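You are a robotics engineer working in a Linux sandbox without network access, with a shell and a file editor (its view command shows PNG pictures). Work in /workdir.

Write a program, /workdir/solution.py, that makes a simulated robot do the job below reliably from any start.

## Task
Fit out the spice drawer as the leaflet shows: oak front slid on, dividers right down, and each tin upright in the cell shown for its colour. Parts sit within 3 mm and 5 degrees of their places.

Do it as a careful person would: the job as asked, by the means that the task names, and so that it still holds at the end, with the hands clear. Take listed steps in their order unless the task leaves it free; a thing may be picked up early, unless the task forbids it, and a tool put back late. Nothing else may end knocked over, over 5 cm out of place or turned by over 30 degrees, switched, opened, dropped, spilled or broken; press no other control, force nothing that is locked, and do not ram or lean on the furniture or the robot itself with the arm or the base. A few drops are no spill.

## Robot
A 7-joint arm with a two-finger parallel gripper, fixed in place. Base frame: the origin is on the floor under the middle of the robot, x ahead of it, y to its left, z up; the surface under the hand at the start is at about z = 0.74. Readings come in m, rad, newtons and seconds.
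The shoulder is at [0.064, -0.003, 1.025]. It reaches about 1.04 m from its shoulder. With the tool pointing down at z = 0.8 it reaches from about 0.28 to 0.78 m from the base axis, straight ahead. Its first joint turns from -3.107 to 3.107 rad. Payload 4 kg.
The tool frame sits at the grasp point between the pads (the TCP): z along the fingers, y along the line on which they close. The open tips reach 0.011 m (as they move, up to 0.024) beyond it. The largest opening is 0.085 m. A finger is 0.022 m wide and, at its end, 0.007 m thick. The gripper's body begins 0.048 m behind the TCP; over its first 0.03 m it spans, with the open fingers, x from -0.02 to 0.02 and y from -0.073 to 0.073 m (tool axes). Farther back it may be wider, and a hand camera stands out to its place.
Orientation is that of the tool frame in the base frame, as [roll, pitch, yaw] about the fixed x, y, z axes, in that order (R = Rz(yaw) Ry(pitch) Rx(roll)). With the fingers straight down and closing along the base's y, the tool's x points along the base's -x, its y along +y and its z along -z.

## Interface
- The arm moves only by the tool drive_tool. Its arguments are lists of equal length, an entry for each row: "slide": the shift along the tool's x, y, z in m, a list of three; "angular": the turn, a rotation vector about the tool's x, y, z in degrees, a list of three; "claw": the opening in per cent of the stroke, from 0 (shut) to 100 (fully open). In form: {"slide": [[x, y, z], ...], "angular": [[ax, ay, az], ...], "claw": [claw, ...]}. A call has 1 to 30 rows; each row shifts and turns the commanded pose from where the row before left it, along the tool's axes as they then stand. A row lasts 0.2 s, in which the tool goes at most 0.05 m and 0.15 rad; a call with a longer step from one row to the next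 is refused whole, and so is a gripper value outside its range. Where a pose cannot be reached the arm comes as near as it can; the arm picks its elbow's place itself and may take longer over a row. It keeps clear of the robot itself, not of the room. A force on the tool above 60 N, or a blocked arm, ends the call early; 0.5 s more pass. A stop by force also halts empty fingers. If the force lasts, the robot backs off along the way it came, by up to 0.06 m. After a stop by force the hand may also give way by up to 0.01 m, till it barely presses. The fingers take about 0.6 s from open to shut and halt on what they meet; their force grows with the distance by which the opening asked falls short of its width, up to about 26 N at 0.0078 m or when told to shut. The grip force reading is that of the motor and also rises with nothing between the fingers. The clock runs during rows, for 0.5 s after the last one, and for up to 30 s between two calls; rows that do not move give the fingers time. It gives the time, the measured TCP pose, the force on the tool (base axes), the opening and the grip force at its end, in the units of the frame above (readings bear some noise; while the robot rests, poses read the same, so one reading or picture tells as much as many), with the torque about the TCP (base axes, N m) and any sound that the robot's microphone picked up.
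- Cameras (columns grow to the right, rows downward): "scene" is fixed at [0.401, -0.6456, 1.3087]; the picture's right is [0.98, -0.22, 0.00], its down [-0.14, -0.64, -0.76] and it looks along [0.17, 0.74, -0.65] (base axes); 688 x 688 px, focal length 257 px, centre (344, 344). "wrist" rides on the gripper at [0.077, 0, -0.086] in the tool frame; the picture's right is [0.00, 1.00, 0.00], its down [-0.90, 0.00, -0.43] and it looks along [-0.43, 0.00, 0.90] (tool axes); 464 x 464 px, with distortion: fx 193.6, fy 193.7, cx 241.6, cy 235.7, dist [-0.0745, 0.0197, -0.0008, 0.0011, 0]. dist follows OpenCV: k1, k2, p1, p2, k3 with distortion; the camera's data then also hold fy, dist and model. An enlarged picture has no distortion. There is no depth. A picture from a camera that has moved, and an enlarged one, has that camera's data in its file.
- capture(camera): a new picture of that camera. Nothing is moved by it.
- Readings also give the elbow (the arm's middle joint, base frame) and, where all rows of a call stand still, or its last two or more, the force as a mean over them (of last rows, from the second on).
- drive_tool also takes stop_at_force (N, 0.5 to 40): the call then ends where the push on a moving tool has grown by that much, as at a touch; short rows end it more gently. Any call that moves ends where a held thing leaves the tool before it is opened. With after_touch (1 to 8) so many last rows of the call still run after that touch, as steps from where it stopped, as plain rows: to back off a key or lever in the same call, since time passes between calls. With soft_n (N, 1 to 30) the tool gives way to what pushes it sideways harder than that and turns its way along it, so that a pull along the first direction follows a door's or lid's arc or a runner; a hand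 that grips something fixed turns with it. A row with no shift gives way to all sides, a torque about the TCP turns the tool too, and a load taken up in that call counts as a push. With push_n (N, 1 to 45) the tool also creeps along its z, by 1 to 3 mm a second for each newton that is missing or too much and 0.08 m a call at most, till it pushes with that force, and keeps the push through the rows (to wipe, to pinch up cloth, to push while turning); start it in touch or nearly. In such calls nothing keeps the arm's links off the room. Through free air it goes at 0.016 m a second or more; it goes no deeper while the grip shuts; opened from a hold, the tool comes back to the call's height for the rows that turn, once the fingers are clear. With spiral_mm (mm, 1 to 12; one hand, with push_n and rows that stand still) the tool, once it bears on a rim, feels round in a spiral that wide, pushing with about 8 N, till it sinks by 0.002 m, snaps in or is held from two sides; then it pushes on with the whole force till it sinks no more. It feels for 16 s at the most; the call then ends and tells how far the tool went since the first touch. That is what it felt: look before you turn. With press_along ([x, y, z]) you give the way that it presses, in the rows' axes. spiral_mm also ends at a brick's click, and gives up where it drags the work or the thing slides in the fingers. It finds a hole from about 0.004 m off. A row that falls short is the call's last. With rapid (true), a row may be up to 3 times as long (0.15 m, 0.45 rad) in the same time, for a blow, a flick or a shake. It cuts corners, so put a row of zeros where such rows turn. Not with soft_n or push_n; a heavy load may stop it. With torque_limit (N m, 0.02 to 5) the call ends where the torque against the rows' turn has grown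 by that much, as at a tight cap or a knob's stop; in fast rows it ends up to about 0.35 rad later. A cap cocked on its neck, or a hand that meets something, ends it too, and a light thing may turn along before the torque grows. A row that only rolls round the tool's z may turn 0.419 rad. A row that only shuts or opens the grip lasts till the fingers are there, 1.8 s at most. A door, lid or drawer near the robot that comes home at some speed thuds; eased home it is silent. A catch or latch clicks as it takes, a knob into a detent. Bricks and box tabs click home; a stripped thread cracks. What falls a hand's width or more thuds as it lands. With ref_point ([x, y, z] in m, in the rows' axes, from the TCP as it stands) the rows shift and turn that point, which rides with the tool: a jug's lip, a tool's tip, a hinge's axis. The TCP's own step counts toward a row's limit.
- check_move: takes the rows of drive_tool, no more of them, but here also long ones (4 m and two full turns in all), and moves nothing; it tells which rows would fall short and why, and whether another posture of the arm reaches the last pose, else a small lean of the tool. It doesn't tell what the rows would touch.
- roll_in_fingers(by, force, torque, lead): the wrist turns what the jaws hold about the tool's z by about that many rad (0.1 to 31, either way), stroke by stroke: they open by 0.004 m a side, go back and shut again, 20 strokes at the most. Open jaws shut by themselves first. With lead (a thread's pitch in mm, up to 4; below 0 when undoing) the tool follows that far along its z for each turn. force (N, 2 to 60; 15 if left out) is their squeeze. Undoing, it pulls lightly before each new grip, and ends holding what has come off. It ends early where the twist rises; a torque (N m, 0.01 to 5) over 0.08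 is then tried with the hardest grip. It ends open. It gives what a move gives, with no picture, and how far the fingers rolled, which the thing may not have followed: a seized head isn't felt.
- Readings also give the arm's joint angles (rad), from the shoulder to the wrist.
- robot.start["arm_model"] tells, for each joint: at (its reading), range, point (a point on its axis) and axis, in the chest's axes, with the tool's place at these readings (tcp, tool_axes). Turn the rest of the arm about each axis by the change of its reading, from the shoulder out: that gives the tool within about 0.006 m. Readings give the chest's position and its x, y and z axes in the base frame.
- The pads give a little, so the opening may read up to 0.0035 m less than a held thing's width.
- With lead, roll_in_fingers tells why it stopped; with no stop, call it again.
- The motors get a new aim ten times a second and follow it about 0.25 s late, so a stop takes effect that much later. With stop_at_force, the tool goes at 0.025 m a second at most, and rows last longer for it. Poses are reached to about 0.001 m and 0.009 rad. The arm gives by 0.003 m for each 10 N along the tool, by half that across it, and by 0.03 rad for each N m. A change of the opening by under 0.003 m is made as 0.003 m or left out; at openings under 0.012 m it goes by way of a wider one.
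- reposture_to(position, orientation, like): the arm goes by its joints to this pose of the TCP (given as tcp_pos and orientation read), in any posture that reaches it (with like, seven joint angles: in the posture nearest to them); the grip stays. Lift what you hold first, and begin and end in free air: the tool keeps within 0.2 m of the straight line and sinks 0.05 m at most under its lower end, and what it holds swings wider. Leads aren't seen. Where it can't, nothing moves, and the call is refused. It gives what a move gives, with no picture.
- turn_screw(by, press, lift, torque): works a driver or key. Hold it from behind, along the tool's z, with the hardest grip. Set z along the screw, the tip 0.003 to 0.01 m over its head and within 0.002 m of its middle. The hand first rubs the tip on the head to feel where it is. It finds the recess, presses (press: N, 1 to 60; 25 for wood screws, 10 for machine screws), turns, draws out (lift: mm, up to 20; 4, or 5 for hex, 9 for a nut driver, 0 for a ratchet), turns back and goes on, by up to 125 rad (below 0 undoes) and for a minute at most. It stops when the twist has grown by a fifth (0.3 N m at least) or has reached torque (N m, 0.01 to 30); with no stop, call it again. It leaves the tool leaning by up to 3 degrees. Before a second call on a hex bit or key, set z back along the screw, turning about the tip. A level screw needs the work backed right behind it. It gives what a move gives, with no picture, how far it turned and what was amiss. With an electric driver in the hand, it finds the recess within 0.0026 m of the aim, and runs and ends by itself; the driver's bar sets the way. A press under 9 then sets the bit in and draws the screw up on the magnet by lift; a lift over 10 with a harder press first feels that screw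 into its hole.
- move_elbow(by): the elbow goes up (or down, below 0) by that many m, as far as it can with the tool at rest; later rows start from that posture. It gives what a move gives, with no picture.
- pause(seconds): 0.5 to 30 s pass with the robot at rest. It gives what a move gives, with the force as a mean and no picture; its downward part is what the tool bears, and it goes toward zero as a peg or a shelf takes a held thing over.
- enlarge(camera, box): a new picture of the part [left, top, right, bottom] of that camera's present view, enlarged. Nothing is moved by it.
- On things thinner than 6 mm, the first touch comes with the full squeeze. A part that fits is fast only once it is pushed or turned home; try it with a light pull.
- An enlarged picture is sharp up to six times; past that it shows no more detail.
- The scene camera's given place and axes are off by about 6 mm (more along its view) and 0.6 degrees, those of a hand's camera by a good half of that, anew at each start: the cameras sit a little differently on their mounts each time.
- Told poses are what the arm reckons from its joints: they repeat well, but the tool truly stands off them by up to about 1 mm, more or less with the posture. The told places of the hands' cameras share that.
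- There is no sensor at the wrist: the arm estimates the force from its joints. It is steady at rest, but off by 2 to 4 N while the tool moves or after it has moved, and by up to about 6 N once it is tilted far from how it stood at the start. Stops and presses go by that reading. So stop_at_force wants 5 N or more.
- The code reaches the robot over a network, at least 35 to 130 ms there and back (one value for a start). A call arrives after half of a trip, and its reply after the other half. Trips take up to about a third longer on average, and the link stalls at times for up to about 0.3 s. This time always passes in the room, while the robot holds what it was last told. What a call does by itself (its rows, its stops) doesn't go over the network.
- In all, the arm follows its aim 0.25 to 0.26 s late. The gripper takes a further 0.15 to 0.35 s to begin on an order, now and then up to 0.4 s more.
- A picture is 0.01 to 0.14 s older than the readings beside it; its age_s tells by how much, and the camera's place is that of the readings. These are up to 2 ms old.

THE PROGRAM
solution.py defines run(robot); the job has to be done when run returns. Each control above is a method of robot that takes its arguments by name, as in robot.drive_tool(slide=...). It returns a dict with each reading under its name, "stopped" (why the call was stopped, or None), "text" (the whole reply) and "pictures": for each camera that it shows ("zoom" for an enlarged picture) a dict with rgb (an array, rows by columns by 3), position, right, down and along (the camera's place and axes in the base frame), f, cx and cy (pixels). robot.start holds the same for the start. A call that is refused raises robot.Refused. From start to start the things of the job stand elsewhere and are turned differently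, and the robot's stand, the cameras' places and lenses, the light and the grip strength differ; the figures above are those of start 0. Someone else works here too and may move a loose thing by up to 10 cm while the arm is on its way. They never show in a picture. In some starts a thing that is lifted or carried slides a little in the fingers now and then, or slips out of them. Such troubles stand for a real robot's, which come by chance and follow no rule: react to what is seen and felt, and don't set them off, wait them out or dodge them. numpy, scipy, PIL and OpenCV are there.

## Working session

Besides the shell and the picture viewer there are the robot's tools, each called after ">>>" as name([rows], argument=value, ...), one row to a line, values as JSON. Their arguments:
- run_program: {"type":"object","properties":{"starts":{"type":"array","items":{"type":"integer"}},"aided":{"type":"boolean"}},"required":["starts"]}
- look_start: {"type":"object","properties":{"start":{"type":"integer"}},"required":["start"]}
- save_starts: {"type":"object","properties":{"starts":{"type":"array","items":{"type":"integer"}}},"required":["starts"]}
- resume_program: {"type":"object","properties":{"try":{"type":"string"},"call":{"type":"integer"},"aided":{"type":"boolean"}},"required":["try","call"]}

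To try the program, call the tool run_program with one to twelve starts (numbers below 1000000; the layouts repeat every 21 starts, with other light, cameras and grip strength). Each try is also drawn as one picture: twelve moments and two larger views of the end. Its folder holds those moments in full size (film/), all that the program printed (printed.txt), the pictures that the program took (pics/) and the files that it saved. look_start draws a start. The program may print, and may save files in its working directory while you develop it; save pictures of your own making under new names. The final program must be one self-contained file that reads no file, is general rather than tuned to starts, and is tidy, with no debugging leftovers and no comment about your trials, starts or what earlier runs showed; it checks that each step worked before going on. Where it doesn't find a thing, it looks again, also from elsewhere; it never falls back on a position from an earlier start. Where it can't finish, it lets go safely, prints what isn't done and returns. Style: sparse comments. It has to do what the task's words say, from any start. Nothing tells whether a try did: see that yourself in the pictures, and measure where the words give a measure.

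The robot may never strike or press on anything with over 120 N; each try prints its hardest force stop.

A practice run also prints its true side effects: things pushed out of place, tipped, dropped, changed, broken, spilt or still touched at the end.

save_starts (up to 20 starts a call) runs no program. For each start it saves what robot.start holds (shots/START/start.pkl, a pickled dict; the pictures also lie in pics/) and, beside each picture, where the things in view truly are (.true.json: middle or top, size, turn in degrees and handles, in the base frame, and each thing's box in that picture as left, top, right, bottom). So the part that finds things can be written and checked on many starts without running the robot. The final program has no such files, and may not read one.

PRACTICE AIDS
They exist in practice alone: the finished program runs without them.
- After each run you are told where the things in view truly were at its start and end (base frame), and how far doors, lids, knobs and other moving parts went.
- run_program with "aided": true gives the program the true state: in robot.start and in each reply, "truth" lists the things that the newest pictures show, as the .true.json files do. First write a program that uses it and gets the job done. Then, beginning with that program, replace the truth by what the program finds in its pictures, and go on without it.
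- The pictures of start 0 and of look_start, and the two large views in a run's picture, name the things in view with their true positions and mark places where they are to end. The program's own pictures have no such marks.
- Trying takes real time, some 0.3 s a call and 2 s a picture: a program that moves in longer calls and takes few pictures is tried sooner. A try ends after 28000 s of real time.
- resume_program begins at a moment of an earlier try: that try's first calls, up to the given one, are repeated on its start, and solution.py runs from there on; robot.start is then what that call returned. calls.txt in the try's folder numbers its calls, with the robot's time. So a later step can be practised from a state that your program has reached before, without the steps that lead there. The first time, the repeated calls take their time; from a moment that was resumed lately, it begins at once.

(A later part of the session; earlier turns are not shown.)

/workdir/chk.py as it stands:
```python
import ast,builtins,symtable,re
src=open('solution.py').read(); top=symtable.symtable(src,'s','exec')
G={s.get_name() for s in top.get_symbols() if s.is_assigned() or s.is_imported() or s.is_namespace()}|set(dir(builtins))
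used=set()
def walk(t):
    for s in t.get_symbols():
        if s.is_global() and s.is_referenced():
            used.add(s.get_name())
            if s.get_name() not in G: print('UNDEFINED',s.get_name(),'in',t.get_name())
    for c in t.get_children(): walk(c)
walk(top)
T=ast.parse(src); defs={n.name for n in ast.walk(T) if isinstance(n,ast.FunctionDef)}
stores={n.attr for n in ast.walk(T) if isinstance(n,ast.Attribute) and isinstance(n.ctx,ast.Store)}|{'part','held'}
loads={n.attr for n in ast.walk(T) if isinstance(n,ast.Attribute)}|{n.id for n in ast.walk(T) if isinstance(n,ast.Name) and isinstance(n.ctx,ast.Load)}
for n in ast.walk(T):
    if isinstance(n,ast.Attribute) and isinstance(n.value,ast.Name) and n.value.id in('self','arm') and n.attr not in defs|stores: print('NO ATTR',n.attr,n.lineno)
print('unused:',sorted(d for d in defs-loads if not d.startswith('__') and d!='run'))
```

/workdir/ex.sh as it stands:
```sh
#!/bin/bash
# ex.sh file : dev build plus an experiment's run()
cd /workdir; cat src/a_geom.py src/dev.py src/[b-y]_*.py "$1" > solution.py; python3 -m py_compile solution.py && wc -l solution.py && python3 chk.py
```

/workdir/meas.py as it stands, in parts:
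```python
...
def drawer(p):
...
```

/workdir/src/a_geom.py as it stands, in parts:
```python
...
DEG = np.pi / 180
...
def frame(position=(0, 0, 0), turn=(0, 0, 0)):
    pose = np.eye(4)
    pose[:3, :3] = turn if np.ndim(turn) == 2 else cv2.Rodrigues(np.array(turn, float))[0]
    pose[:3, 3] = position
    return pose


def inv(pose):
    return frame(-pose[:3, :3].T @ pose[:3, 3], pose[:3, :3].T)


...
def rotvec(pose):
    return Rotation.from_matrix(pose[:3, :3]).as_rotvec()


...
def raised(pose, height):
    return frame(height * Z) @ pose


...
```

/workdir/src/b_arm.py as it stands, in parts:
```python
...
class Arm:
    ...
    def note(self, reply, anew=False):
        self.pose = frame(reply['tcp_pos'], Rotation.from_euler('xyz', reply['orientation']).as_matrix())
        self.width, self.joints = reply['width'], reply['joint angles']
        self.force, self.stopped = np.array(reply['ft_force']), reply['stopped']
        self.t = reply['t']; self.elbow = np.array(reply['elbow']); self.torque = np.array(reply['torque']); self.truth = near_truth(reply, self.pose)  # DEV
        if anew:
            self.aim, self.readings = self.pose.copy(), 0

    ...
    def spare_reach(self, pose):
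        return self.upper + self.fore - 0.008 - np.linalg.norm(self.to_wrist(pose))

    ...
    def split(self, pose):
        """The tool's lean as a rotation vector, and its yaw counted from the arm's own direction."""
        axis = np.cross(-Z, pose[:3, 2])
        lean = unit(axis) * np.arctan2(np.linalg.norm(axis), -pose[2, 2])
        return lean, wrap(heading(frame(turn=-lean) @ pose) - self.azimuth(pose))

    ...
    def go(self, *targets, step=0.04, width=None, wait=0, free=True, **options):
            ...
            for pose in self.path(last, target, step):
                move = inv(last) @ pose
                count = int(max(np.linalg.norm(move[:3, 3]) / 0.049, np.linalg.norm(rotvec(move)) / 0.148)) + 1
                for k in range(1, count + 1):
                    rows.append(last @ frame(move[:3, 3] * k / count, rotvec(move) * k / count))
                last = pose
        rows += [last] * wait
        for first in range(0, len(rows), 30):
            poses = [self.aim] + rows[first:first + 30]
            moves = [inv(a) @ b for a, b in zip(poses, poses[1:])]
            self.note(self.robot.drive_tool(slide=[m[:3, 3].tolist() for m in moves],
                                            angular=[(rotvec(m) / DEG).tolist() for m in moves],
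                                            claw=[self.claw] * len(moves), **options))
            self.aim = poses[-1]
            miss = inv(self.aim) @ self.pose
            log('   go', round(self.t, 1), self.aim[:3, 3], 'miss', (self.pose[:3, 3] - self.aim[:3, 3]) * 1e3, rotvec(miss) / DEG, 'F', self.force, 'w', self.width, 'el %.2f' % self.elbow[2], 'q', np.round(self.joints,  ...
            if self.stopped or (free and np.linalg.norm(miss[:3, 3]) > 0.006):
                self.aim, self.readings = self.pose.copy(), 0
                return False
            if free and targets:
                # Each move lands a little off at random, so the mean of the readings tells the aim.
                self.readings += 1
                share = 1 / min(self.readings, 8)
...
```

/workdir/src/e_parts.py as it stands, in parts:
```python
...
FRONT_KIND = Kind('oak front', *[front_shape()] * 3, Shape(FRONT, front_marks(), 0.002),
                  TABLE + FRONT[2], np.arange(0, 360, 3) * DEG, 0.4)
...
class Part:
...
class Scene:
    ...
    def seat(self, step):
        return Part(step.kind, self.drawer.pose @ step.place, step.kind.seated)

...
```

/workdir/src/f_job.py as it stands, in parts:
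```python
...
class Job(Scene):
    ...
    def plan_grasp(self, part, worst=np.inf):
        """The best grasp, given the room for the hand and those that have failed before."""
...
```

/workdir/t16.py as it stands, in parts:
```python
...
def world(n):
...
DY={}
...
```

>>> run_program(starts=[8,9,10,13,16], aided=true)

```text
start 8: the program ran to its end; ended at 179 s after 92 calls; force stops 0; side effects: none; picture: runs/025_start8/film.png
truly, at the start (base frame, m): oak drawer front middle [0.705, -0.363, 0.786], turned -11.0 degrees; long divider middle [0.751, -0.069, 0.767], turned -91.0 degrees; short divider middle [0.674, -0.144, 0.767], turned -91.0 degrees; short divider middle [0.676, 0.008, 0.767], turned -91.0 degrees; short divider middle [0.712, -0.145, 0.767], turned -91.0 degrees; short divider middle [0.714, 0.007, 0.767], turned -91.0 degrees; cinnamon tin middle [0.507, 0.109, 0.782], turned -135.0 degrees; paprika tin middle [0.442, 0.016, 0.782], turned -68.0 degrees; turmeric tin middle [0.433, -0.444, 0.782], turned -73.0 degrees; thyme tin middle [0.743, 0.127, 0.782], turned -99.0 degrees; cloves tin middle [0.486, 0.195, 0.782], turned -24.0 degrees; ginger tin middle [0.615, -0.37, 0.782], turned -104.0 degrees; poppy seeds tin middle [0.705, 0.223, 0.782], turned -118.0 degrees; mace tin middle [0.624, 0.106, 0.782], turned -77.0 degrees; nutmeg tin middle [0.537, -0.418, 0.782], turned -70.0 degrees; juniper tin middle [0.461, -0.316, 0.782], turned -88.0 degrees
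truly, at the end (base frame, m): oak drawer front middle [0.568, -0.278, 0.787], turned -90.0 degrees; long divider middle [0.751, -0.069, 0.767], turned -91.0 degrees; short divider middle [0.674, -0.144, 0.767], turned -91.0 degrees; cinnamon tin middle [0.484, 0.102, 0.782], turned -152.0 degrees; paprika tin middle [0.442, 0.016, 0.782], turned -68.0 degrees; turmeric tin middle [0.433, -0.444, 0.782], turned -73.0 degrees; cloves tin middle [0.486, 0.195, 0.782], turned -24.0 degrees; ginger tin middle [0.615, -0.37, 0.782], turned -104.0 degrees; nutmeg tin middle [0.537, -0.418, 0.782], turned -70.0 degrees; juniper tin middle [0.475, -0.323, 0.782], turned -62.0 degrees; spice drawer box middle [0.568, -0.114, 0.769], turned -90.0 degrees; slotted divider stand middle [0.713, -0.069, 0.749], turned -91.0 degrees; leaflet middle [0.885, -0.192, 0.873], turned -89.0 degrees; small scone ring middle [0.488, -0.73, 0.757], turned 90.0 degrees

start 9: the program ran to its end; ended at 190 s after 94 calls; force stops 0; side effects: none; picture: runs/025_start9/film.png
truly, at the start (base frame, m): oak drawer front middle [0.729, -0.35, 0.786], turned -20.0 degrees; long divider middle [0.75, -0.034, 0.767], turned -91.0 degrees; short divider middle [0.673, -0.109, 0.767], turned -91.0 degrees; short divider middle [0.676, 0.043, 0.767], turned -91.0 degrees; short divider middle [0.711, -0.11, 0.767], turned -91.0 degrees; short divider middle [0.714, 0.042, 0.767], turned -91.0 degrees; cinnamon tin middle [0.622, 0.288, 0.782], turned -140.0 degrees; paprika tin middle [0.52, 0.169, 0.782], turned -78.0 degrees; turmeric tin middle [0.42, -0.336, 0.782], turned -106.0 degrees; thyme tin middle [0.714, 0.177, 0.782], turned -92.0 degrees; cloves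 tin middle [0.461, 0.287, 0.782], turned -58.0 degrees; ginger tin middle [0.635, -0.313, 0.782], turned -176.0 degrees; poppy seeds tin middle [0.723, 0.289, 0.782], turned -113.0 degrees; mace tin middle [0.62, 0.181, 0.782], turned -116.0 degrees; nutmeg tin middle [0.604, -0.428, 0.782], turned 25.0 degrees; juniper tin middle [0.547, -0.329, 0.782], turned -53.0 degrees
truly, at the end (base frame, m): oak drawer front middle [0.569, -0.225, 0.787], turned -90.0 degrees; long divider middle [0.75, -0.034, 0.767], turned -91.0 degrees; short divider middle [0.673, -0.109, 0.767], turned -91.0 degrees; short divider middle [0.711, -0.11, 0.767], turned -91.0 degrees; short divider middle [0.714, 0.042, 0.767], turned -91.0 degrees; turmeric tin middle [0.42, -0.336, 0.782], turned -106.0 degrees; thyme tin middle [0.714, 0.177, 0.782], turned -92.0 degrees; cloves tin middle [0.461, 0.287, 0.782], turned -58.0 degrees; ginger tin middle [0.635, -0.313, 0.782], turned -176.0 degrees; poppy seeds tin middle [0.723, 0.289, 0.782], turned -113.0 degrees; nutmeg tin middle [0.604, -0.428, 0.782], turned 25.0 degrees; juniper tin middle [0.576, -0.349, 0.782], turned -26.0 degrees; spice drawer box middle [0.568, -0.062, 0.769], turned -90.0 degrees; slotted divider stand middle [0.712, -0.034, 0.749], turned -91.0 degrees; small scone ring middle [0.488, -0.68, 0.757], turned 90.0 degrees

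start 10: the program ran to its end; ended at 171 s after 85 calls; force stops 0; side effects: none; picture: runs/025_start10/film.png
truly, at the start (base frame, m): oak drawer front middle [0.711, -0.399, 0.786], turned -7.0 degrees; long divider middle [0.746, -0.053, 0.767], turned -89.0 degrees; short divider middle [0.67, -0.13, 0.767], turned -89.0 degrees; short divider middle [0.669, 0.022, 0.767], turned -89.0 degrees; short divider middle [0.708, -0.129, 0.767], turned -89.0 degrees; short divider middle [0.707, 0.023, 0.767], turned -89.0 degrees; cinnamon tin middle [0.603, 0.206, 0.782], turned -89.0 degrees; paprika tin middle [0.425, 0.091, 0.782], turned -92.0 degrees; turmeric tin middle [0.513, -0.486, 0.782], turned -43.0 degrees; thyme tin middle [0.688, 0.135, 0.782], turned -73.0 degrees; cloves tin middle [0.431, 0.202, 0.782], turned -33.0 degrees; ginger tin middle [0.624, -0.356, 0.782], turned -40.0 degrees; poppy seeds tin middle [0.794, 0.201, 0.782], turned -141.0 degrees; mace tin middle [0.609, 0.102, 0.782], turned -81.0 degrees; nutmeg tin middle [0.539, -0.39, 0.782], turned -86.0 degrees; juniper tin middle [0.435, -0.365, 0.782], turned -53.0 degrees
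truly, at the end (base frame, m): oak drawer front middle [0.57, -0.277, 0.787], turned -90.0 degrees; long divider middle [0.746, -0.053, 0.767], turned -89.0 degrees; short divider middle [0.67, -0.13, 0.767], turned -89.0 degrees; short divider middle [0.669, 0.022, 0.767], turned -89.0 degrees; short divider middle [0.708, -0.129, 0.767], turned -89.0 degrees; short divider middle [0.707, 0.023, 0.767], turned -89.0 degrees; cinnamon tin middle [0.603, 0.206, 0.782], turned -89.0 degrees; paprika tin middle [0.425, 0.091, 0.782], turned -92.0 degrees; turmeric tin middle [0.513, -0.486, 0.782], turned -43.0 degrees; thyme tin middle [0.65, 0.122, 0.782], turned -94.0 degrees; cloves tin middle [0.431, 0.202, 0.782], turned -33.0 degrees; ginger tin middle [0.624, -0.356, 0.782], turned -40.0 degrees; poppy seeds tin middle [0.794, 0.201, 0.782], turned -141.0 degrees; mace tin middle [0.606, 0.102, 0.782], turned -80.0 degrees; nutmeg tin middle [0.539, -0.39, 0.782], turned -86.0 degrees; juniper tin middle [0.435, -0.365, 0.782], turned -53.0 degrees

start 13: the program ran to its end; ended at 430 s after 183 calls; force stops 0; side effects: none; picture: runs/025_start13/film.png
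truly, at the start (base frame, m): oak drawer front middle [0.755, -0.444, 0.786], turned -16.0 degrees; long divider middle [0.756, -0.095, 0.767], turned -87.0 degrees; short divider middle [0.684, -0.175, 0.767], turned -87.0 degrees; short divider middle [0.676, -0.023, 0.767], turned -87.0 degrees; short divider middle [0.721, -0.173, 0.767], turned -87.0 degrees; short divider middle [0.714, -0.021, 0.767], turned -87.0 degrees; cinnamon tin middle [0.506, 0.075, 0.782], turned -97.0 degrees; paprika tin middle [0.417, 0.066, 0.782], turned -77.0 degrees; turmeric tin middle [0.509, -0.525, 0.782], turned -104.0 degrees; thyme tin middle [0.688, 0.085, 0.782], turned -73.0 degrees; cloves tin middle [0.508, 0.153, 0.782], turned -48.0 degrees; ginger tin middle [0.652, -0.386, 0.782], turned -136.0 degrees; poppy seeds tin middle [0.723, 0.183, 0.782], turned -123.0 degrees; mace tin middle [0.611, 0.075, 0.782], turned -86.0 degrees; nutmeg tin middle [0.646, -0.517, 0.782], turned -106.0 degrees; juniper tin middle [0.426, -0.43, 0.782], turned -20.0 degrees
truly, at the end (base frame, m): oak drawer front middle [0.567, -0.326, 0.787], turned -90.0 degrees; long divider middle [0.756, -0.095, 0.767], turned -87.0 degrees; short divider middle [0.684, -0.175, 0.767], turned -87.0 degrees; short divider middle [0.721, -0.173, 0.767], turned -87.0 degrees; turmeric tin middle [0.509, -0.525, 0.782], turned -104.0 degrees; thyme tin middle [0.708, 0.087, 0.782], turned -88.0 degrees; cloves tin middle [0.508, 0.153, 0.782], turned -48.0 degrees; ginger tin middle [0.435, -0.18, 0.782], turned -111.0 degrees; poppy seeds tin middle [0.723, 0.183, 0.782], turned -123.0 degrees; mace tin middle [0.652, 0.079, 0.782], turned -95.0 degrees; nutmeg tin middle [0.646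, -0.517, 0.782], turned -106.0 degrees; juniper tin middle [0.426, -0.43, 0.782], turned -20.0 degrees; spice drawer box middle [0.568, -0.163, 0.769], turned -90.0 degrees; slotted divider stand middle [0.718, -0.097, 0.749], turned -87.0 degrees; small scone ring middle [0.488, -0.78, 0.757], turned 90.0 degrees

start 16: the program ran to its end; ended at 317 s after 136 calls; force stops 0; side effects: none; picture: runs/025_start16/film.png
truly, at the start (base frame, m): oak drawer front middle [0.738, -0.427, 0.786], turned 29.0 degrees; long divider middle [0.769, -0.154, 0.767], turned -83.0 degrees; short divider middle [0.703, -0.239, 0.767], turned -83.0 degrees; short divider middle [0.684, -0.089, 0.767], turned -83.0 degrees; short divider middle [0.741, -0.235, 0.767], turned -83.0 degrees; short divider middle [0.722, -0.084, 0.767], turned -83.0 degrees; cinnamon tin middle [0.614, 0.117, 0.782], turned -103.0 degrees; paprika tin middle [0.469, 0.026, 0.782], turned -105.0 degrees; turmeric tin middle [0.466, -0.557, 0.782], turned -118.0 degrees; thyme tin middle [0.686, 0.025, 0.782], turned -82.0 degrees; cloves tin middle [0.472, 0.103, 0.782], turned -63.0 degrees; ginger tin middle [0.637, -0.445, 0.782], turned -127.0 degrees; poppy seeds tin middle [0.714, 0.111, 0.782], turned -103.0 degrees; mace tin middle [0.611, -0.009, 0.782], turned -88.0 degrees; nutmeg tin middle [0.546, -0.577, 0.782], turned 175.0 degrees; juniper tin middle [0.514, -0.436, 0.782], turned -17.0 degrees
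truly, at the end (base frame, m): oak drawer front middle [0.564, -0.377, 0.787], turned -91.0 degrees; long divider middle [0.769, -0.154, 0.767], turned -83.0 degrees; short divider middle [0.703, -0.239, 0.767], turned -83.0 degrees; short divider middle [0.684, -0.089, 0.767], turned -83.0 degrees; short divider middle [0.722, -0.084, 0.767], turned -83.0 degrees; cinnamon tin middle [0.614, 0.117, 0.782], turned -103.0 degrees; turmeric tin middle [0.466, -0.557, 0.782], turned -118.0 degrees; thyme tin middle [0.686, 0.025, 0.782], turned -82.0 degrees; cloves tin middle [0.472, 0.103, 0.782], turned -63.0 degrees; ginger tin middle [0.637, -0.445, 0.782], turned -127.0 degrees; poppy seeds tin middle [0.714, 0.111, 0.782], turned -103.0 degrees; mace tin middle [0.537, 0.037, 0.782], turned -77.0 degrees; nutmeg tin middle [0.546, -0.577, 0.782], turned 175.0 degrees; juniper tin middle [0.436, -0.285, 0.782], turned -34.0 degrees; spice drawer box middle [0.565, -0.214, 0.769], turned -91.0 degrees; slotted divider stand middle [0.732, -0.159, 0.749], turned -83.0 degrees
```

```bash
cd /workdir && for s in 8 9 10 13 16; do echo "=== $s"; awk '/made on purpose/{f=1} f' runs/025_start$s/log.txt | grep -E 'grasp tin|aside|near|TROUBLE|RETRY|mess|press left|closer' | cut -c1-170 | uniq | head -30; done
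```

```text
=== 8
TROUBLE (made on purpose) 87.4
press left 0.2
=== 9
TROUBLE (made on purpose) 77.8
RETRY oak front
press left 0.1
=== 10
TROUBLE (made on purpose) 80.8
press left -0.3
=== 13
TROUBLE (made on purpose) 136.5
closer tin [0.4168 0.065  0.8254] 0.39 0.54
closer tin [0.5075 0.1524 0.8249] 0.37 0.37
closer tin [ 0.6219 -0.7344  0.825 ] 0.19 0.13
closer tin [0.83   0.3885 0.825 ] 0.18 0.06
closer tin [0.2906 0.5006 0.825 ] 0.19 0.11
near tin [0.6704 0.0795 0.792 ] 0 73 support 0.15 square 0.00 None
near tin [ 0.5672 -0.4658  0.7832] -163 116 support 0.18 square 0.00 None
near tin [ 0.4744 -0.4735  0.7696] -11 83 support 0.13 square 0.00 None
near tin [ 0.4342 -0.4092  0.7839] -120 62 support 0.12 square 0.00 None
near tin [ 0.4571 -0.2023  0.7631] 176 86 support 0.14 square 0.08 None
near tin [ 0.4566 -0.0937  0.7686] -176 87 support 0.11 square 0.11 None
near tin [0.4595 0.0692 0.8255] 180 71 support 0.17 square 0.00 None
near tin [0.332  0.1655 0.8018] -60 153 support 0.16 square 0.00 None
near tin [0.4792 0.3308 0.7832] 9 127 support 0.11 square 0.00 None
near tin [0.3175 0.5154 0.801 ] 94 116 support 0.27 square 0.00 None
near tin [ 0.5607 -0.4826  0.7644] 1 90 support 0.56 square 0.57 None
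near tin [ 0.5612 -0.4827  0.7639] 175 91 support 0.54 square 0.50 None
grasp tin 5.65 [ 0.5751 -0.481   0.7746] yaw -7 lean [-14.253   8.765   0.   ] 0.048 0.078 pad [-10.988   0.    -28.553]
aside [ 0.4    -0.3275  0.764 ] 90.0 lean (array([ 0.1309, -0.    ,  0.    ]), np.float64(-0.8497353805099994))
near tin [ 0.4002 -0.2863  0.7642] 81 90 support 0.60 square 0.58 None
grasp tin 0.97 [ 0.4002 -0.2672  0.7728] yaw -90 lean [-37.5     0.032   0.   ] 0.048 0.078 pad [  8.793   0.    -23.253]
aside [ 0.435 -0.18   0.825] 0.0 lean (array([ 0.9163, -0.    ,  0.    ]), np.float64(-1.103840195660367))
near tin [ 0.4351 -0.1797  0.7833] -90 0 support 0.62 square 0.57 None
press left -0.3
=== 16
TROUBLE (made on purpose) 79.2
near tin [ 0.4823 -0.4321  0.7653] 169 90 support 0.62 square 0.60 None
near tin [ 0.4823 -0.4318  0.7639] 166 89 support 0.62 square 0.59 None
grasp tin 1.32 [ 0.4632 -0.4286  0.7725] yaw -27 lean [  1.811 -39.934   0.   ] 0.048 0.078 pad [  8.793   0.    -23.253]
aside [ 0.435 -0.285  0.825] 0.0 lean (array([ 0.9163, -0.    ,  0.    ]), np.float64(-0.9061866954658431))
near tin [ 0.4354 -0.286   0.7831] 0 0 support 0.61 square 0.59 None
RETRY oak front
press left 0.4
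```

```bash
cd /workdir && grep -c RETRY runs/020*/log.txt | tr '\n' ' '; echo; grep -h RETRY runs/020*/log.txt | sort | uniq -c; for f in runs/025_start9 runs/025_start16 runs/024_start5; do echo == $f; grep -B7 -A12 RETRY $f/log.txt | grep -v -E '^   shot|^==' | cut -c1-290 | sed -E 's/ el .* q \[[^]]*\]//'; done
```

```text
runs/020_start42/log.txt:0 runs/020_start44/log.txt:0 runs/020_start47/log.txt:0 runs/020_start48/log.txt:0 runs/020_start50/log.txt:1 runs/020_start51/log.txt:1 runs/020_start52/log.txt:2 runs/020_start53/log.txt:2 runs/020_start54/log.txt:0 runs/020_start55/log.txt:0 
      4 RETRY long divider
      1 RETRY oak front
      1 RETRY short divider 3
== runs/025_start9
hold [ 0.108 -0.321 -0.007] [-0.     0.    -0.112] 0.45
drawer now [-0.209 -0.021 -0.   ] [0.    0.    0.073] 0.71
   go 142.5 [ 0.5677 -0.2256  0.8827] miss [ 0.119 -0.331  2.484] [-0.092  0.056  0.063] F [-1.5  0.6 -0.8] w 0.0181 <oak d [-0.8  0.  41.2] h92 t0> 
   go 148.9 [ 0.5677 -0.2244  0.8788] miss [ 0.721 -0.731  6.268] [-0.206  0.171  0.006] F [ 0.1 -0.8  4.5] w 0.0181 <oak d [-0.5 -0.2 41.1] h92 t0> 
   go 150.1 [ 0.5688 -0.2256  0.8248] miss [-1.022  1.067 60.168] [-0.206  0.17   0.063] F [-1.  -0.5 -0.6] w 0.0181 <oak d [-0.9  0.3 41. ] h92 t0> stopped in row 3: the force on the tool changed by as much as was asked; the commanded pose no
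lower left 56.2
RETRY oak front
   go 151.9 [ 0.5678 -0.2245  0.9371] miss [-0.3    0.4   -0.295] [ 0.24  -0.057 -0.115] F [-1.1  0.2 -2.4] w 0.0181 <oak d [-0.6 -0.1 40.8] h92 t0> 
   go 152.7 [ 0.5689 -0.2456  0.9368] miss [ 0.139  0.867 -0.632] [ 0.091  0.113 -0.052] F [ 0.1  1.1 -2.7] w 0.0181 <oak d [-0.1  0.4 41.2] h93 t0> 
   go 156.7 [ 0.5689 -0.2456  0.8488] miss [-0.261 -0.933  0.068] [ 0.034 -0.001 -0.052] F [-0.5  0.8 -1.1] w 0.0181 <oak d [-0.6 -0.5 40.9] h92 t0> 
   go 160.6 [ 0.5689 -0.2456  0.8128] miss [-0.261 -1.133 14.168] [ 0.034  0.113 -0.052] F [ 0.5  1.  -0.3] w 0.0181 <oak d [-0.7  0.3 41. ] h92 t0> stopped in row 16: the force on the tool changed by as much as was asked; the commanded pose n
lower left 10.2
level -1.8
   go 162.1 [ 0.5688 -0.2256  0.935 ] miss [0.581 0.068 0.1  ] [ 0.091 -0.116 -0.052] F [-0.1  0.7 -1.7] w 0.0181 <oak d [-0.3 -0.4 41.1] h92 t0> 
   go 164.2 [ 0.5688 -0.2256  0.897 ] miss [-0.119  0.368 -0.3  ] [ 0.091 -0.116 -0.052] F [-0.8  1.6 -1. ] w 0.0181 <oak d [-0.6 -0.1 41.7] h93 t0> 
hold [-0.603 -0.048 -0.006] [0.    0.001 0.013] 0.46
drawer now [-0.024 -0.209 -0.   ] [ 0.     0.    -0.007] 0.71
== runs/025_start16
hold [-0.902  0.424 -0.052] [0.014 0.004 0.098] 0.51
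drawer now [-0.244 -0.446  0.   ] [-0.    -0.     0.012] 0.75
   go 207.6 [ 0.567  -0.3739  0.8838] miss [ 0.902 -0.27   1.809] [ 0.226  0.07  -0.013] F [-1.   3.6 -0.5] w 0.0179 <oak d [12.3 -0.2 42. ] h103 t4> 
   go 214.0 [ 0.5673 -0.3729  0.8799] miss [ 0.0312 -0.7537  0.7853] [-0.285  0.194 -0.066] F [-1.4  0.  -3.3] w 0.0179 <oak d [12.9  0.1 41.9] h103 t5> 
   go 216.2 [ 0.5698 -0.3752  0.8259] miss [-1.138  0.302 36.97 ] [-0.317  0.26   0.063] F [-0.9 -1.2  0.2] w 0.0179 <oak d [12.3  0.3 42.3] h101 t3> stopped in row 8: the force on the tool changed by as much as was asked; the commanded pose n
lower left 32.8
RETRY oak front
   go 218.3 [ 0.5645 -0.3717  0.9421] miss [-0.8613  0.4406  0.8968] [ 0.296 -0.081 -0.077] F [-2.6  1.6 -2.7] w 0.0179 <oak d [12.4  0.6 42.4] h108 t7> 
   go 219.3 [ 0.5629 -0.3896  0.9476] miss [0.734 0.058 0.147] [-0.114 -0.108 -0.027] F [-3.   1.3 -0.7] w 0.0179 <oak d [12.2  0.1 42.2] h112 t9> 
   go 223.8 [ 0.5673 -0.393   0.8499] miss [ 0.608  0.125 -0.663] [-0.347  0.121  0.063] F [-1.2  1.4 -2.4] w 0.0179 <oak d [12.1  0.2 42.7] h105 t5> 
   go 227.3 [ 0.5682 -0.3938  0.8139] miss [-0.419  0.751 16.301] [-0.144  0.214  0.059] F [-2.7  1.5  0.1] w 0.0179 <oak d [10.7  0.6 43.3] h93 t3> stopped in row 15: the force on the tool changed by as much as was asked; the commanded pose n
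lower left 12.0
level -0.0
   go 228.7 [ 0.5648 -0.3714  0.946 ] miss [ 0.445 -1.179  1.811] [-0.254  0.353  0.155] F [-2.2  1.3 -2. ] w 0.0179 <oak d [11.2 -0.2 42.5] h99 t5> 
   go 231.2 [ 0.5672 -0.3733  0.8998] miss [-0.538  0.768 -1.733] [-0.034 -0.231 -0.063] F [-1.9 -1.  -1.4] w 0.0179 <oak d [10.6 -0.  43.1] h93 t3> 
hold [-1.009  0.053  0.009] [-0.001  0.004  0.039] 0.26
drawer now [ 0.874 -0.589  0.   ] [-0.    -0.    -0.087] 0.71
   go 238.0 [ 0.567  -0.3747  0.8838] miss [0.276 0.846 2.394] [ 0.115 -0.038  0.11 ] F [-1.   1.2  5.3] w 0.0179 <oak d [11.2 -0.1 43. ] h93 t3> 
   go 244.3 [ 0.5673 -0.3738  0.8799] miss [ 0.404 -0.437  6.272] [0.103 0.023 0.16 ] F [-0.4 -0.6  9.5] w 0.0179 <oak d [10.9 -0.3 43.1] h93 t2> 
   go 245.7 [ 0.5699 -0.376   0.8259] miss [-2.465  2.126 60.17 ] [-0.288  0.662  0.422] F [-3.3  0.4  2.3] w 0.0179 <oak d [11.4  0.2 42.9] h93 t2> stopped in row 4: the force on the tool changed by as much as was asked; the commanded pose no
lower left 55.9
RETRY oak front
   go 247.4 [ 0.5638 -0.3712  0.9429] miss [-0.421  0.73  -0.586] [ 0.205 -0.328 -0.357] F [-2.3  1.7 -2.5] w 0.0179 <oak d [10.6 -0.4 42.2] h98 t4> 
   go 248.5 [ 0.5629 -0.3904  0.9478] miss [0.439 0.254 0.349] [-0.18   0.192 -0.081] F [-1.9 -0.6 -4.8] w 0.0179 <oak d [11.4  0.4 42.9] h104 t7> 
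   go 253.2 [ 0.5673 -0.3938  0.8499] miss [ 0.306 -0.06   0.614] [-0.076 -0.108  0.285] F [-2.4  1.4 -1.3] w 0.0179 <oak d [11.3  0.4 42.3] h95 t3> 
   go 256.8 [ 0.5682 -0.3946  0.8139] miss [-0.622  0.769 16.186] [0.014 0.103 0.289] F [-2.4  1.5 -0.9] w 0.0179 <oak d [10.8 -0.1 43.1] h93 t3> stopped in row 16: the force on the tool changed by as much as was asked; the commanded pose now 
lower left 11.8
level -0.2
   go 258.2 [ 0.5648 -0.3722  0.946 ] miss [-0.184 -0.169  0.351] [-0.086  0.167 -0.275] F [-2.2  0.5 -2. ] w 0.0179 <oak d [10.8  0.2 42.3] h99 t5> 
   go 260.6 [ 0.5673 -0.3741  0.8997] miss [ 0.03  -0.312 -0.336] [-0.149 -0.052  0.078] F [-1.6  3.9 -2.7] w 0.0179 <oak d [10.9 -0.1 43.3] h95 t3> 
hold [-0.419  0.051  0.012] [-0.     0.004  0.022] 0.27
drawer now [-0.235  0.006  0.   ] [-0.    -0.    -0.058] 0.73
   go 267.4 [ 0.5672 -0.3745  0.8837] miss [0.457 0.147 2.637] [-0.075  0.163  0.043] F [-1.2  2.5  3. ] w 0.0179 <oak d [11.7  0.3 43. ] h93 t3> 
   go 273.8 [ 0.5675 -0.3736  0.8798] miss [ 0.284 -0.837  6.417] [-0.184  0.116 -0.02 ] F [-2.3  0.   6.8] w 0.0179 <oak d [11.7  0.4 42.9] h93 t3> 
   go 275.1 [ 0.5701 -0.3758  0.8258] miss [-2.181  1.625 60.322] [-0.671  1.037  0.31 ] F [-3.8  1.4  1.8] w 0.0179 <oak d [11.5 -0.4 42.8] h93 t2> stopped in row 4: the force on the tool changed by as much as was asked; the commanded pose no
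lower left 56.0
RETRY oak front
   go 276.9 [ 0.5647 -0.3718  0.9433] miss [ 0.494  0.415 -0.616] [ 0.022 -0.66  -0.211] F [-1.9  1.  -1.9] w 0.0179 <oak d [11.1  0.4 42.5] h97 t4> 
   go 277.8 [ 0.5631 -0.3902  0.9477] miss [-0.569  0.262 -0.469] [0.268 0.143 0.057] F [-2.9  1.5 -2.4] w 0.0179 <oak d [11.2 -0.1 43. ] h103 t6> 
   go 282.3 [ 0.5675 -0.3936  0.8497] miss [-0.798 -0.256  0.454] [-0.287  0.145  0.333] F [-1.9 -0.1 -1.3] w 0.0179 <oak d [10.9  0.2 42.1] h95 t4> 
   go 285.9 [ 0.5684 -0.3944  0.8138] miss [-0.724  0.072 16.33 ] [ 0.357 -0.03   0.096] F [-1.9  1.   0.4] w 0.0179 <oak d [10.8 -0.3 43. ] h93 t2> stopped in row 15: the force on the tool changed by as much as was asked; the commanded pose n
lower left 12.0
level 0.0
   go 288.0 [ 0.565  -0.372   0.9461] miss [ 0.209  0.225 -0.73 ] [-0.435  0.387  0.049] F [-2.1  1.9 -2.7] w 0.0179 <oak d [11.  -0.5 42.2] h100 t5> 
   go 290.4 [ 0.5675 -0.3739  0.8998] miss [ 0.017  0.285 -0.16 ] [-0.202 -0.249 -0.121] F [-2.2  1.  -2.4] w 0.0179 <oak d [10.5 -0.2 42.6] h94 t3> 
hold [-0.228 -0.018  0.009] [-0.002  0.004  0.03 ] 0.26
drawer now [ 0.085 -0.039 -0.   ] [-0.     0.     0.021] 0.72
== runs/024_start5
hold [-0.118  0.001  0.   ] [ 0.    -0.002  0.008] 0.66
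drawer now [ 0.199 -0.033  0.   ] [-0.    -0.     0.077] 0.69
   go 239.6 [ 0.5708 -0.0766  0.8469] miss [ 0.725 -0.795  2.136] [ 0.091  0.115 -0.215] F [-3.   1.6  0.8] w 0.006 <short [-0.6 -0.4 28. ] h44 t0> 
   go 246.0 [ 0.5708 -0.0754  0.843 ] miss [ 0.626 -1.295  2.32 ] [-0.091  0.     0.071] F [-1.5  0.3  0.6] w 0.006 <short [-0.4  0.3 28.3] h45 t0> 
   go 247.8 [ 0.5719 -0.0766  0.82  ] miss [ 0.284 -0.196  3.22 ] [-0.023  0.001 -0.043] F [-2.9  2.2  1.7] w 0.006 <short [-0.2  0.2 28.2] h44 t0> 
lower left -0.8
RETRY short divider 2
   go 249.9 [ 0.5719 -0.0766  0.8992] miss [ 0.084 -0.296  3.413] [-0.023  0.001 -0.043] F [-3.   1.2  1.4] w 0.006 <short [-0.   0.1 27.6] h45 t0> 
   go 253.1 [ 0.5095 -0.1075  0.8992] miss [ 0.85  -0.395  2.813] [-0.091 -0.114  0.083] F [-1.5  1.2  1.5] w 0.006 <short [ 0.2  0.4 28. ] h44 t0> 
   go 255.1 [ 0.5095 -0.1075  0.868 ] miss [-0.05  -0.395  2.32 ] [0.206 0.001 0.083] F [-1.9  3.3  1. ] w 0.006 <short [ 0.1 -0.4 28.3] h45 t0> 
   go 258.8 [ 0.5095 -0.1075  0.832 ] miss [ 0.95  -0.295 16.02 ] [0.091 0.115 0.083] F [-0.3  0.8  1.6] w 0.006 <short [ 0.1  0.5 28. ] h44 t0> stopped in row 16: the force on the tool changed by as much as was asked; the commanded pose now l
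lower left 12.0
level 0.0
   go 262.5 [ 0.5719 -0.0766  0.8992] miss [-0.616  0.304  0.094] [ 0.091 -0.114 -0.215] F [-3.1  0.9 -0.3] w 0.006 <short [-0.2  0.7 28.3] h44 t0> 
   go 264.5 [ 0.5719 -0.0766  0.863 ] miss [-0.316 -0.796 -0.298] [ 0.091 -0.114 -0.158] F [-2.4  1.9  2.7] w 0.006 <short [-0.5 -0.4 27.7] h44 t0> 
hold [-0.076  0.001  0.002] [ 0.    -0.003  0.009] 0.66
drawer now [-0.16   0.877  0.   ] [-0.     0.    -0.073] 0.69
```

```bash
cd /workdir && grep -E '^grasp oak' runs/025_start16/log.txt runs/0*_start{16,37}/log.txt | cut -c1-200; grep -n "drive_tool" runs/025_start9/calls.txt | sed -n 40,44p | cut -c1-600; grep -B14 -m1 RETRY runs/025_start9/log.txt | cut -c1-200
```

```text
runs/025_start16/log.txt:grasp oak front 0.42 [ 0.7342 -0.4218  0.829 ] yaw 119 lean [-20.991 -11.635   0.   ] 0.018 0.046 pad [ 5.662  0.    -3.673]
runs/025_start16/log.txt:grasp oak front 0.42 [ 0.7345 -0.4217  0.829 ] yaw 119 lean [-21.026 -11.572   0.   ] 0.018 0.046 pad [ 5.662  0.    -3.673]
runs/025_start16/log.txt:grasp oak front 0.42 [ 0.7342 -0.4218  0.829 ] yaw 119 lean [-20.991 -11.635   0.   ] 0.018 0.046 pad [ 5.662  0.    -3.673]
runs/025_start16/log.txt:grasp oak front 0.42 [ 0.7345 -0.4217  0.829 ] yaw 119 lean [-21.026 -11.572   0.   ] 0.018 0.046 pad [ 5.662  0.    -3.673]
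67:67 127.7 s drive_tool
68:68 129.3 s drive_tool
70:70 132.2 s drive_tool
72:72 133.5 s drive_tool
73:73 135.6 s drive_tool
hold [-0.019 -0.212 -0.006] [-0.     0.001 -0.07 ] 0.39
   go 132.2 [ 0.5087 -0.1562  0.9368] miss [-0.4962 -0.3905  0.8741] [ 0.034  0.114 -0.065] F [ 0.3  0.8 -2.8] w 0.0181 el 1.39 q [-0.6  0.5 -0.4  1.6  0.2  1.1  0.2] <oak d [-0.3 -0.6 40.7] h93 t1> 
== place
   shot 27 place
   go 133.5 [ 0.5687 -0.2261  0.9368] miss [ 0.358 -1.003  0.374] [ 0.034  0.114 -0.065] F [-0.2  0.9 -2.4] w 0.0181 el 1.35 q [-0.6  0.7 -0.3  1.2  0.2  1.2  0.3] <oak d [-0.2 -0.1 41.2] h92 t1> 
   go 135.6 [ 0.5687 -0.2261  0.8988] miss [-0.242 -0.103  0.374] [-0.034 -0.001 -0.179] F [ 0.3  2.5 -1.5] w 0.0181 el 1.34 q [-0.6  0.7 -0.3  1.3  0.3  1.1  0.2] <oak d [-0.5 -0.2 41.2] h92 t1> 
== held oak front
   shot 28 held oak front
hold [ 0.108 -0.321 -0.007] [-0.     0.    -0.112] 0.45
drawer now [-0.209 -0.021 -0.   ] [0.    0.    0.073] 0.71
   go 142.5 [ 0.5677 -0.2256  0.8827] miss [ 0.119 -0.331  2.484] [-0.092  0.056  0.063] F [-1.5  0.6 -0.8] w 0.0181 el 1.33 q [-0.6  0.8 -0.3  1.3  0.3  1.1  0.2] <oak d [-0.8  0.  41.2] h92 t0> 
   go 148.9 [ 0.5677 -0.2244  0.8788] miss [ 0.721 -0.731  6.268] [-0.206  0.171  0.006] F [ 0.1 -0.8  4.5] w 0.0181 el 1.33 q [-0.6  0.8 -0.3  1.3  0.3  1.1  0.2] <oak d [-0.5 -0.2 41.1] h92 t0> 
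   go 150.1 [ 0.5688 -0.2256  0.8248] miss [-1.022  1.067 60.168] [-0.206  0.17   0.063] F [-1.  -0.5 -0.6] w 0.0181 el 1.33 q [-0.6  0.7 -0.3  1.3  0.3  1.1  0.2] <oak d [-0.9  0.3 41. ] h92 t0> stop
lower left 56.2
RETRY oak front
```

```bash
cd /workdir && cat > dev/e10.py <<'EOF'


def run(robot):
    def d(rows, **o):
        r = robot.drive_tool(slide=rows, angular=[[0, 0, 0]] * len(rows), claw=[100] * len(rows), **o)
        return np.array(r['tcp_pos'])
    p = d([[0, 0, 0]])
    for dz, o in ((0.00014, {}), (0.00014, {}), (-0.00014, {}), (0.00016, {}), (0.00004, {}), (0.00014, dict(stop_at_force=12)), (0.00014, dict(stop_at_force=12)), (0.00016, dict(stop_at_force=12)), (0.0001, dict(stop_at_force=12)), (0.0002, dict(stop_at_force=12)), (0.00044, {}), (-0.00046, {})):
        q = d([[0, 0, dz]] * 30, **o)
        print(dz, o, np.round((q - p) * 1e3, 2), 'asked', round(-dz * 30e3, 2)); p = q
    for k in range(8):
        q = d([[0.01 * (-1) ** k, 0, 0]] * 3)
        print(np.round((q - p) * 1e3, 2)); p = q
    for a in (0.14, 0.14, -0.16, 0.04, 0.014, 0.016):
        r = robot.drive_tool(slide=[[0, 0, 0]] * 30, angular=[[0, 0, a]] * 30, claw=[100] * 30)
        print(a * 30, np.round(np.array(r['orientation']) / DEG, 2))
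EOF
./ex.sh dev/e10.py
```

```text
1580 solution.py
unused: []
```

>>> run_program(starts=[0], aided=true)

```text
start 0: the program ran to its end; ended at 129 s after 27 calls; force stops 0; side effects: none; picture: runs/026_start0/film.png
truly, at the start (base frame, m): oak drawer front middle [0.751, -0.314, 0.786], turned 14.0 degrees; long divider middle [0.785, -0.006, 0.767], turned -85.0 degrees; short divider middle [0.715, -0.088, 0.767], turned -85.0 degrees; short divider middle [0.703, 0.063, 0.767], turned -85.0 degrees; short divider middle [0.753, -0.085, 0.767], turned -85.0 degrees; short divider middle [0.741, 0.066, 0.767], turned -85.0 degrees; cinnamon tin middle [0.505, 0.166, 0.782], turned -154.0 degrees; paprika tin middle [0.388, 0.165, 0.782], turned 8.0 degrees; turmeric tin middle [0.42, -0.275, 0.782], turned -114.0 degrees; thyme tin middle [0.71, 0.175, 0.782], turned -78.0 degrees; cloves tin middle [0.566, 0.255, 0.782], turned 50.0 degrees; ginger tin middle [0.635, -0.302, 0.782], turned 130.0 degrees; poppy seeds tin middle [0.746, 0.271, 0.782], turned -94.0 degrees; mace tin middle [0.594, 0.148, 0.782], turned -100.0 degrees; nutmeg tin middle [0.597, -0.395, 0.782], turned -82.0 degrees; juniper tin middle [0.528, -0.283, 0.782], turned -68.0 degrees
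truly, at the end (base frame, m): oak drawer front middle [0.751, -0.314, 0.786], turned 14.0 degrees; long divider middle [0.785, -0.006, 0.767], turned -85.0 degrees; short divider middle [0.715, -0.088, 0.767], turned -85.0 degrees; short divider middle [0.703, 0.063, 0.767], turned -85.0 degrees; short divider middle [0.753, -0.085, 0.767], turned -85.0 degrees; short divider middle [0.741, 0.066, 0.767], turned -85.0 degrees; cinnamon tin middle [0.505, 0.166, 0.782], turned -154.0 degrees; paprika tin middle [0.388, 0.165, 0.782], turned 8.0 degrees; turmeric tin middle [0.42, -0.275, 0.782], turned -114.0 degrees; thyme tin middle [0.71, 0.175, 0.782], turned -78.0 degrees; cloves tin middle [0.566, 0.255, 0.782], turned 50.0 degrees; ginger tin middle [0.635, -0.302, 0.782], turned 130.0 degrees; poppy seeds tin middle [0.746, 0.271, 0.782], turned -94.0 degrees; mace tin middle [0.594, 0.148, 0.782], turned -100.0 degrees; nutmeg tin middle [0.597, -0.395, 0.782], turned -82.0 degrees; juniper tin middle [0.528, -0.283, 0.782], turned -68.0 degrees
0.00014 {} [ 0.2  0.  -3.3] asked -4.2
0.00014 {} [ 0.   0.1 -2.9] asked -4.2
-0.00014 {} [-0.2 -0.1  3.2] asked 4.2
0.00016 {} [ 0.2 -0.3 -6.7] asked -4.8
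4e-05 {} [-0.1  0.   0. ] asked -1.2
0.00014 {'stop_at_force': 12} [ 0.1  0.1 -2.7] asked -4.2
0.00014 {'stop_at_force': 12} [ 0.2 -0.1 -3. ] asked -4.2
0.00016 {'stop_at_force': 12} [ 0.2  0.2 -5.9] asked -4.8
0.0001 {'stop_at_force': 12} [-0.3 -0.2 -3.3] asked -3.0
0.0002 {'stop_at_force': 12} [-0.1 -0.2 -5. ] asked -6.0
0.00044 {} [  0.4   0.7 -12.2] asked -13.2
-0.00046 {} [-0.7  0.1 14.8] asked 13.8
[-29.7   0.2   0.1]
[30.1 -0.7 -0.5]
[-29.8   0.2   0. ]
[29.8 -0.3  0.2]
[-30.3   0.5   0.4]
[29.9 -0.3 -0.9]
[-30.2  -0.1   0.2]
[30.7 -0.4  0.1]
4.2 [179.97   0.11 176.01]
4.2 [-179.97    0.11  171.49]
-4.8 [-180.02    0.11  176.53]
1.2 [179.97   0.11 175.5 ]
0.42 [179.97   0.11 174.98]
0.48 [180.02   0.11 174.47]
```

```bash
cd /workdir && cat t16.py | head -60; grep -h '^grasp oak' runs/020*/log.txt | awk 'NR%2==0' | cut -c1-150
```

```text
from off import *
import off
off.near_truth=lambda *a:''
KN={'oak drawer front':FRONT_KIND,'long divider':LONG_KIND,'short divider':SHORT_KIND}
def world(n):
    st=pickle.load(open(f'shots/{n}/start.pkl','rb')); st['stopped']=None
    job=Job(types.SimpleNamespace(start=st))
    T=truth(n); 
    for t in T:
        kind=KN.get(t['name'],TIN_KIND if t['name'].endswith(' tin') or 'tin' in t['name'] else None)
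        c=np.array(t['centre'])
        if kind: job.loose.append(Part(kind,frame(c+kind.whole.size[2]/2*Z,(t['yaw']+90*(kind is FRONT_KIND))*DEG*Z)))
    long=[p for p in job.loose if p.kind is LONG_KIND][0]
    ys=[p.pose[1,3] for p in job.loose]
    job.drawer=Part(None,frame((0.568,DY[n],0.798),-np.pi/2*Z),DRAWER_SHAPE); job.find_rack()
    return job
DY={}
for n in range(20):
    L=[t for t in truth(n) if t['name']=='long divider'][0]; DY[n]=round((L['centre'][1]-0.04+0.01)/0.05)*0.05-0.01
def play(job,part):
    out=''
    for k in range(5):
        g=job.plan_grasp(part)
        if g.tool is None: return out+' NOGRASP'
        if not part.tipped(): return out+' ok%.1f'%g.cost
        if g.cost%5>3.5 or g.blocker: out+=' (blk %s)'%(g.blocker and (g.blocker.kind.name if g.blocker.kind else 'fix'))
        job.part,job.held,job.grasp=part,g.held,g; job.arm.aim=job.high(g.tool)
        try: part.pose=job.plan_aside()
        except Trouble: return out+' w%.0f c%.1f NOROOM'%(g.width*1e3,g.cost)
        finally: job.part=None
        out+=' w%.0f c%.1f>'%(g.width*1e3,g.cost)
    return out+' LOOP'
if __name__=='__main__':
  for n in map(int,sys.argv[1:]):
    job=world(n); print(n,'tins',sum(p.kind is TIN_KIND for p in job.loose),'drawer',DY[n],'rack',job.rack.pose[:2,3])
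    for kind,cases in ((FRONT_KIND,[(0,-1,0),(0,1,0)]),(LONG_KIND,[(0,1,0.018)]),(SHORT_KIND,[(0,1,0.018)])):
        part=[p for p in job.loose if p.kind is kind][0]; home=part.pose
        if kind is SHORT_KIND: job.loose=[p for p in job.loose if p is part or p.kind is TIN_KIND]
        if kind is LONG_KIND: job.loose=[p for p in job.loose if p.kind is not FRONT_KIND]; job.done=job.todo[:1]
        for _,side,z in cases:
            t0=time.time()
            dx=-side*0.055*home[:2,1] if kind is FRONT_KIND else 0*home[:2,1]
            part.pose=resting(kind.whole,np.r_[home[:2,3]+dx,TABLE+z],home@frame(turn=side*np.pi/2*X))
            print('   ',kind.name,side,part.middle(),play(job,part),'%.0fs'%(time.time()-t0),flush=True)
        part.pose=home
    tin=[p for p in job.loose if p.kind is TIN_KIND][-2]; job.loose=[p for p in job.loose if p.kind is TIN_KIND]; tin.pose=resting(TIN_KIND.whole,np.r_[tin.pose[:2,3],TABLE],frame(turn=0.3*Z)@frame(turn=-np.pi/2*Y)); print('    tin',tin.middle(),play(job,tin))
    tin.pose=resting(TIN_KIND.whole,np.r_[tin.pose[:2,3],TABLE],frame(turn=np.pi*Y)); print('    tin',tin.middle(),play(job,tin))
grasp oak front 0.28 [ 0.7501 -0.3107  0.8281] yaw 104 lean [-15.553  -3.756   0.   ] 0.046
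grasp oak front 0.42 [ 0.7737 -0.3002  0.8289] yaw 99 lean [-23.694  -3.822   0.   ] 0.046
grasp oak front 0.42 [ 0.7747 -0.3005  0.8289] yaw 99 lean [-23.695  -3.816   0.   ] 0.046
grasp oak front 1.21 [ 0.7561 -0.357   0.829 ] yaw 84 lean [-24.307  -2.949   0.   ] 0.046
grasp oak front 0.93 [ 0.7933 -0.2443  0.8275] yaw 86 lean [-8.487 -8.511  0.   ] 0.046
grasp oak front 0.93 [ 0.7933 -0.2443  0.8274] yaw 86 lean [-8.457 -8.541  0.   ] 0.046
grasp oak front 0.28 [ 0.7053 -0.3596  0.8291] yaw 79 lean [-15.711   3.025   0.   ] 0.046
grasp oak front 0.7 [ 0.7281 -0.3502  0.8262] yaw 70 lean [-2.793 -7.497  0.   ] 0.046
grasp oak front 0.7 [ 0.7283 -0.35    0.8261] yaw 70 lean [-2.799 -7.494  0.   ] 0.046
grasp oak front 0.42 [ 0.711  -0.3938  0.8287] yaw 83 lean [-23.83    2.855   0.   ] 0.046
grasp oak front 0.0 [ 0.7364 -0.1816  0.8266] yaw 61 lean [-0.  0.  0.] 0.046
grasp oak front 0.0 [ 0.7368 -0.1817  0.8266] yaw 61 lean [-0.  0.  0.] 0.046
grasp oak front 0.0 [ 0.7408 -0.1833  0.8266] yaw 61 lean [-0. -0.  0.] 0.046
grasp oak front 0.42 [ 0.7045 -0.4213  0.829 ] yaw 87 lean [-23.971   1.178   0.   ] 0.046
grasp oak front 0.42 [ 0.7048 -0.4213  0.829 ] yaw 87 lean [-23.971   1.188   0.   ] 0.046
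grasp oak front 1.71 [ 0.7514 -0.4411  0.8261] yaw 71 lean [-12.828 -14.877   0.   ] 0.046
```

```bash
cd /workdir && python3 - <<'EOF'
def sub(f,a,b):
    s=open(f).read(); assert s.count(a)==1,(f,a,s.count(a)); open(f,'w').write(s.replace(a,b))
E,F,B='src/e_parts.py','src/f_job.py','src/b_arm.py'
sub(B,"""            poses = [self.aim] + rows[first:first + 30]
            moves = [inv(a) @ b for a, b in zip(poses, poses[1:])]
            self.note(self.robot.drive_tool(slide=[m[:3, 3].tolist() for m in moves],
                                            angular=[(rotvec(m) / DEG).tolist() for m in moves],
                                            claw=[self.claw] * len(moves), **options))
            self.aim = poses[-1]
""","""            slides, turns, aim = [], [], self.aim
            for pose in rows[first:first + 30]:
                # The robot rounds its rows, so each one makes up for what the last left over.
                move = inv(aim) @ pose
                slides.append(np.round(move[:3, 3], 4).tolist())
                turns.append(np.round(rotvec(move) / DEG, 2).tolist())
                aim = aim @ frame(slides[-1], np.multiply(turns[-1], DEG))
            self.note(self.robot.drive_tool(slide=slides, angular=turns, claw=[self.claw] * len(slides), **options))
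            self.aim = aim
""")
EOF
cat > t19.py <<'EOF'
from t16 import *
for n in range(20):
    job=world(n); part=[p for p in job.loose if p.kind is FRONT_KIND][0]; step=job.todo[0]
    out=[]
    for flip in (0,np.pi):
        p=Part(FRONT_KIND,part.pose@frame(turn=flip*Z)); 
        if p.pose[1,0]<0: continue
        job.loose[job.loose.index(part)]=p
        g=job.plan_grasp(p); seat=job.drawer.pose@step.place
        out.append('cost %.2f lean %s seat spare %.0f %.0f'%(g.cost,np.round(job.arm.split(g.tool)[0][:2]/DEG),job.arm.spare_reach(raised(seat,0.06)@inv(g.held))*1e3,job.arm.spare_reach(seat@inv(g.held))*1e3))
    print(n,part.pose[:2,3],DY[n],out)
EOF
python3 t19.py
cat > dev/e10.py <<'EOF'


def run(robot):
    for a in (0.004, 0.004, 0.014, 0.014, 0.044, 0.044, 0.054):
        o = []
        for k in range(3):
            r = robot.drive_tool(slide=[[0, 0, 0]] * 30, angular=[[0, 0, a]] * 30, claw=[100] * 30)
            o.append(r['orientation'][2] / DEG)
        print(a * 30, np.round(o, 2))
EOF
./ex.sh dev/e10.py
```

```text
0 [ 0.751 -0.314] -0.060000000000000005 ['cost 0.28 lean [-16.  -4.] seat spare 68 80']
1 [ 0.721 -0.293] -0.01 ['cost 0.14 lean [ 7. -5.] seat spare 203 219']
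2 [ 0.775 -0.306] -0.060000000000000005 ['cost 0.42 lean [-24.  -4.] seat spare 33 43']
3 [ 0.753 -0.296] -0.01 ['cost 0.14 lean [-6. -5.] seat spare 122 136']
4 [ 0.739 -0.37 ] -0.11 ['cost 0.93 lean [-10.  -6.] seat spare 86 99']
5 [ 0.757 -0.377] -0.11 ['cost 1.21 lean [-24.  -3.] seat spare 1 11']
6 [ 0.795 -0.246] -0.01 ['cost 0.93 lean [-8. -9.] seat spare 122 136']
7 [ 0.698 -0.365] -0.11 ['cost 0.14 lean [-8. -2.] seat spare 86 99']
8 [ 0.705 -0.363] -0.11 ['cost 0.28 lean [-16.   3.] seat spare 49 61']
9 [ 0.729 -0.35 ] -0.060000000000000005 ['cost 0.61 lean [-2. -7.] seat spare 145 160']
10 [ 0.711 -0.399] -0.11 ['cost 0.42 lean [-24.   3.] seat spare 15 25']
11 [ 0.736 -0.18 ] 0.09000000000000001 ['cost 0.00 lean [-0. -0.] seat spare 186 202']
12 [ 0.704 -0.428] -0.16000000000000003 ['cost 0.42 lean [-24.   1.] seat spare -6 4']
13 [ 0.755 -0.444] -0.11 ['cost 1.71 lean [-13. -15.] seat spare 86 99']
14 [ 0.757 -0.281] -0.060000000000000005 ['cost 0.64 lean [-24.   1.] seat spare 33 43']
15 [ 0.747 -0.422] -0.21000000000000002 ['cost 1.20 lean [-25.  -5.] seat spare -30 -21']
16 [ 0.738 -0.427] -0.21000000000000002 ['cost 0.42 lean [-21. -12.] seat spare -30 -20']
17 [ 0.788 -0.27 ] -0.01 ['cost 0.42 lean [-23.  -5.] seat spare 47 58']
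18 [ 0.764 -0.351] -0.11 ['cost 1.10 lean [-10.  -9.] seat spare 86 99']
19 [ 0.721 -0.31 ] -0.01 ['cost 0.23 lean [-8.  0.] seat spare 122 136']
1576 solution.py
unused: []
```

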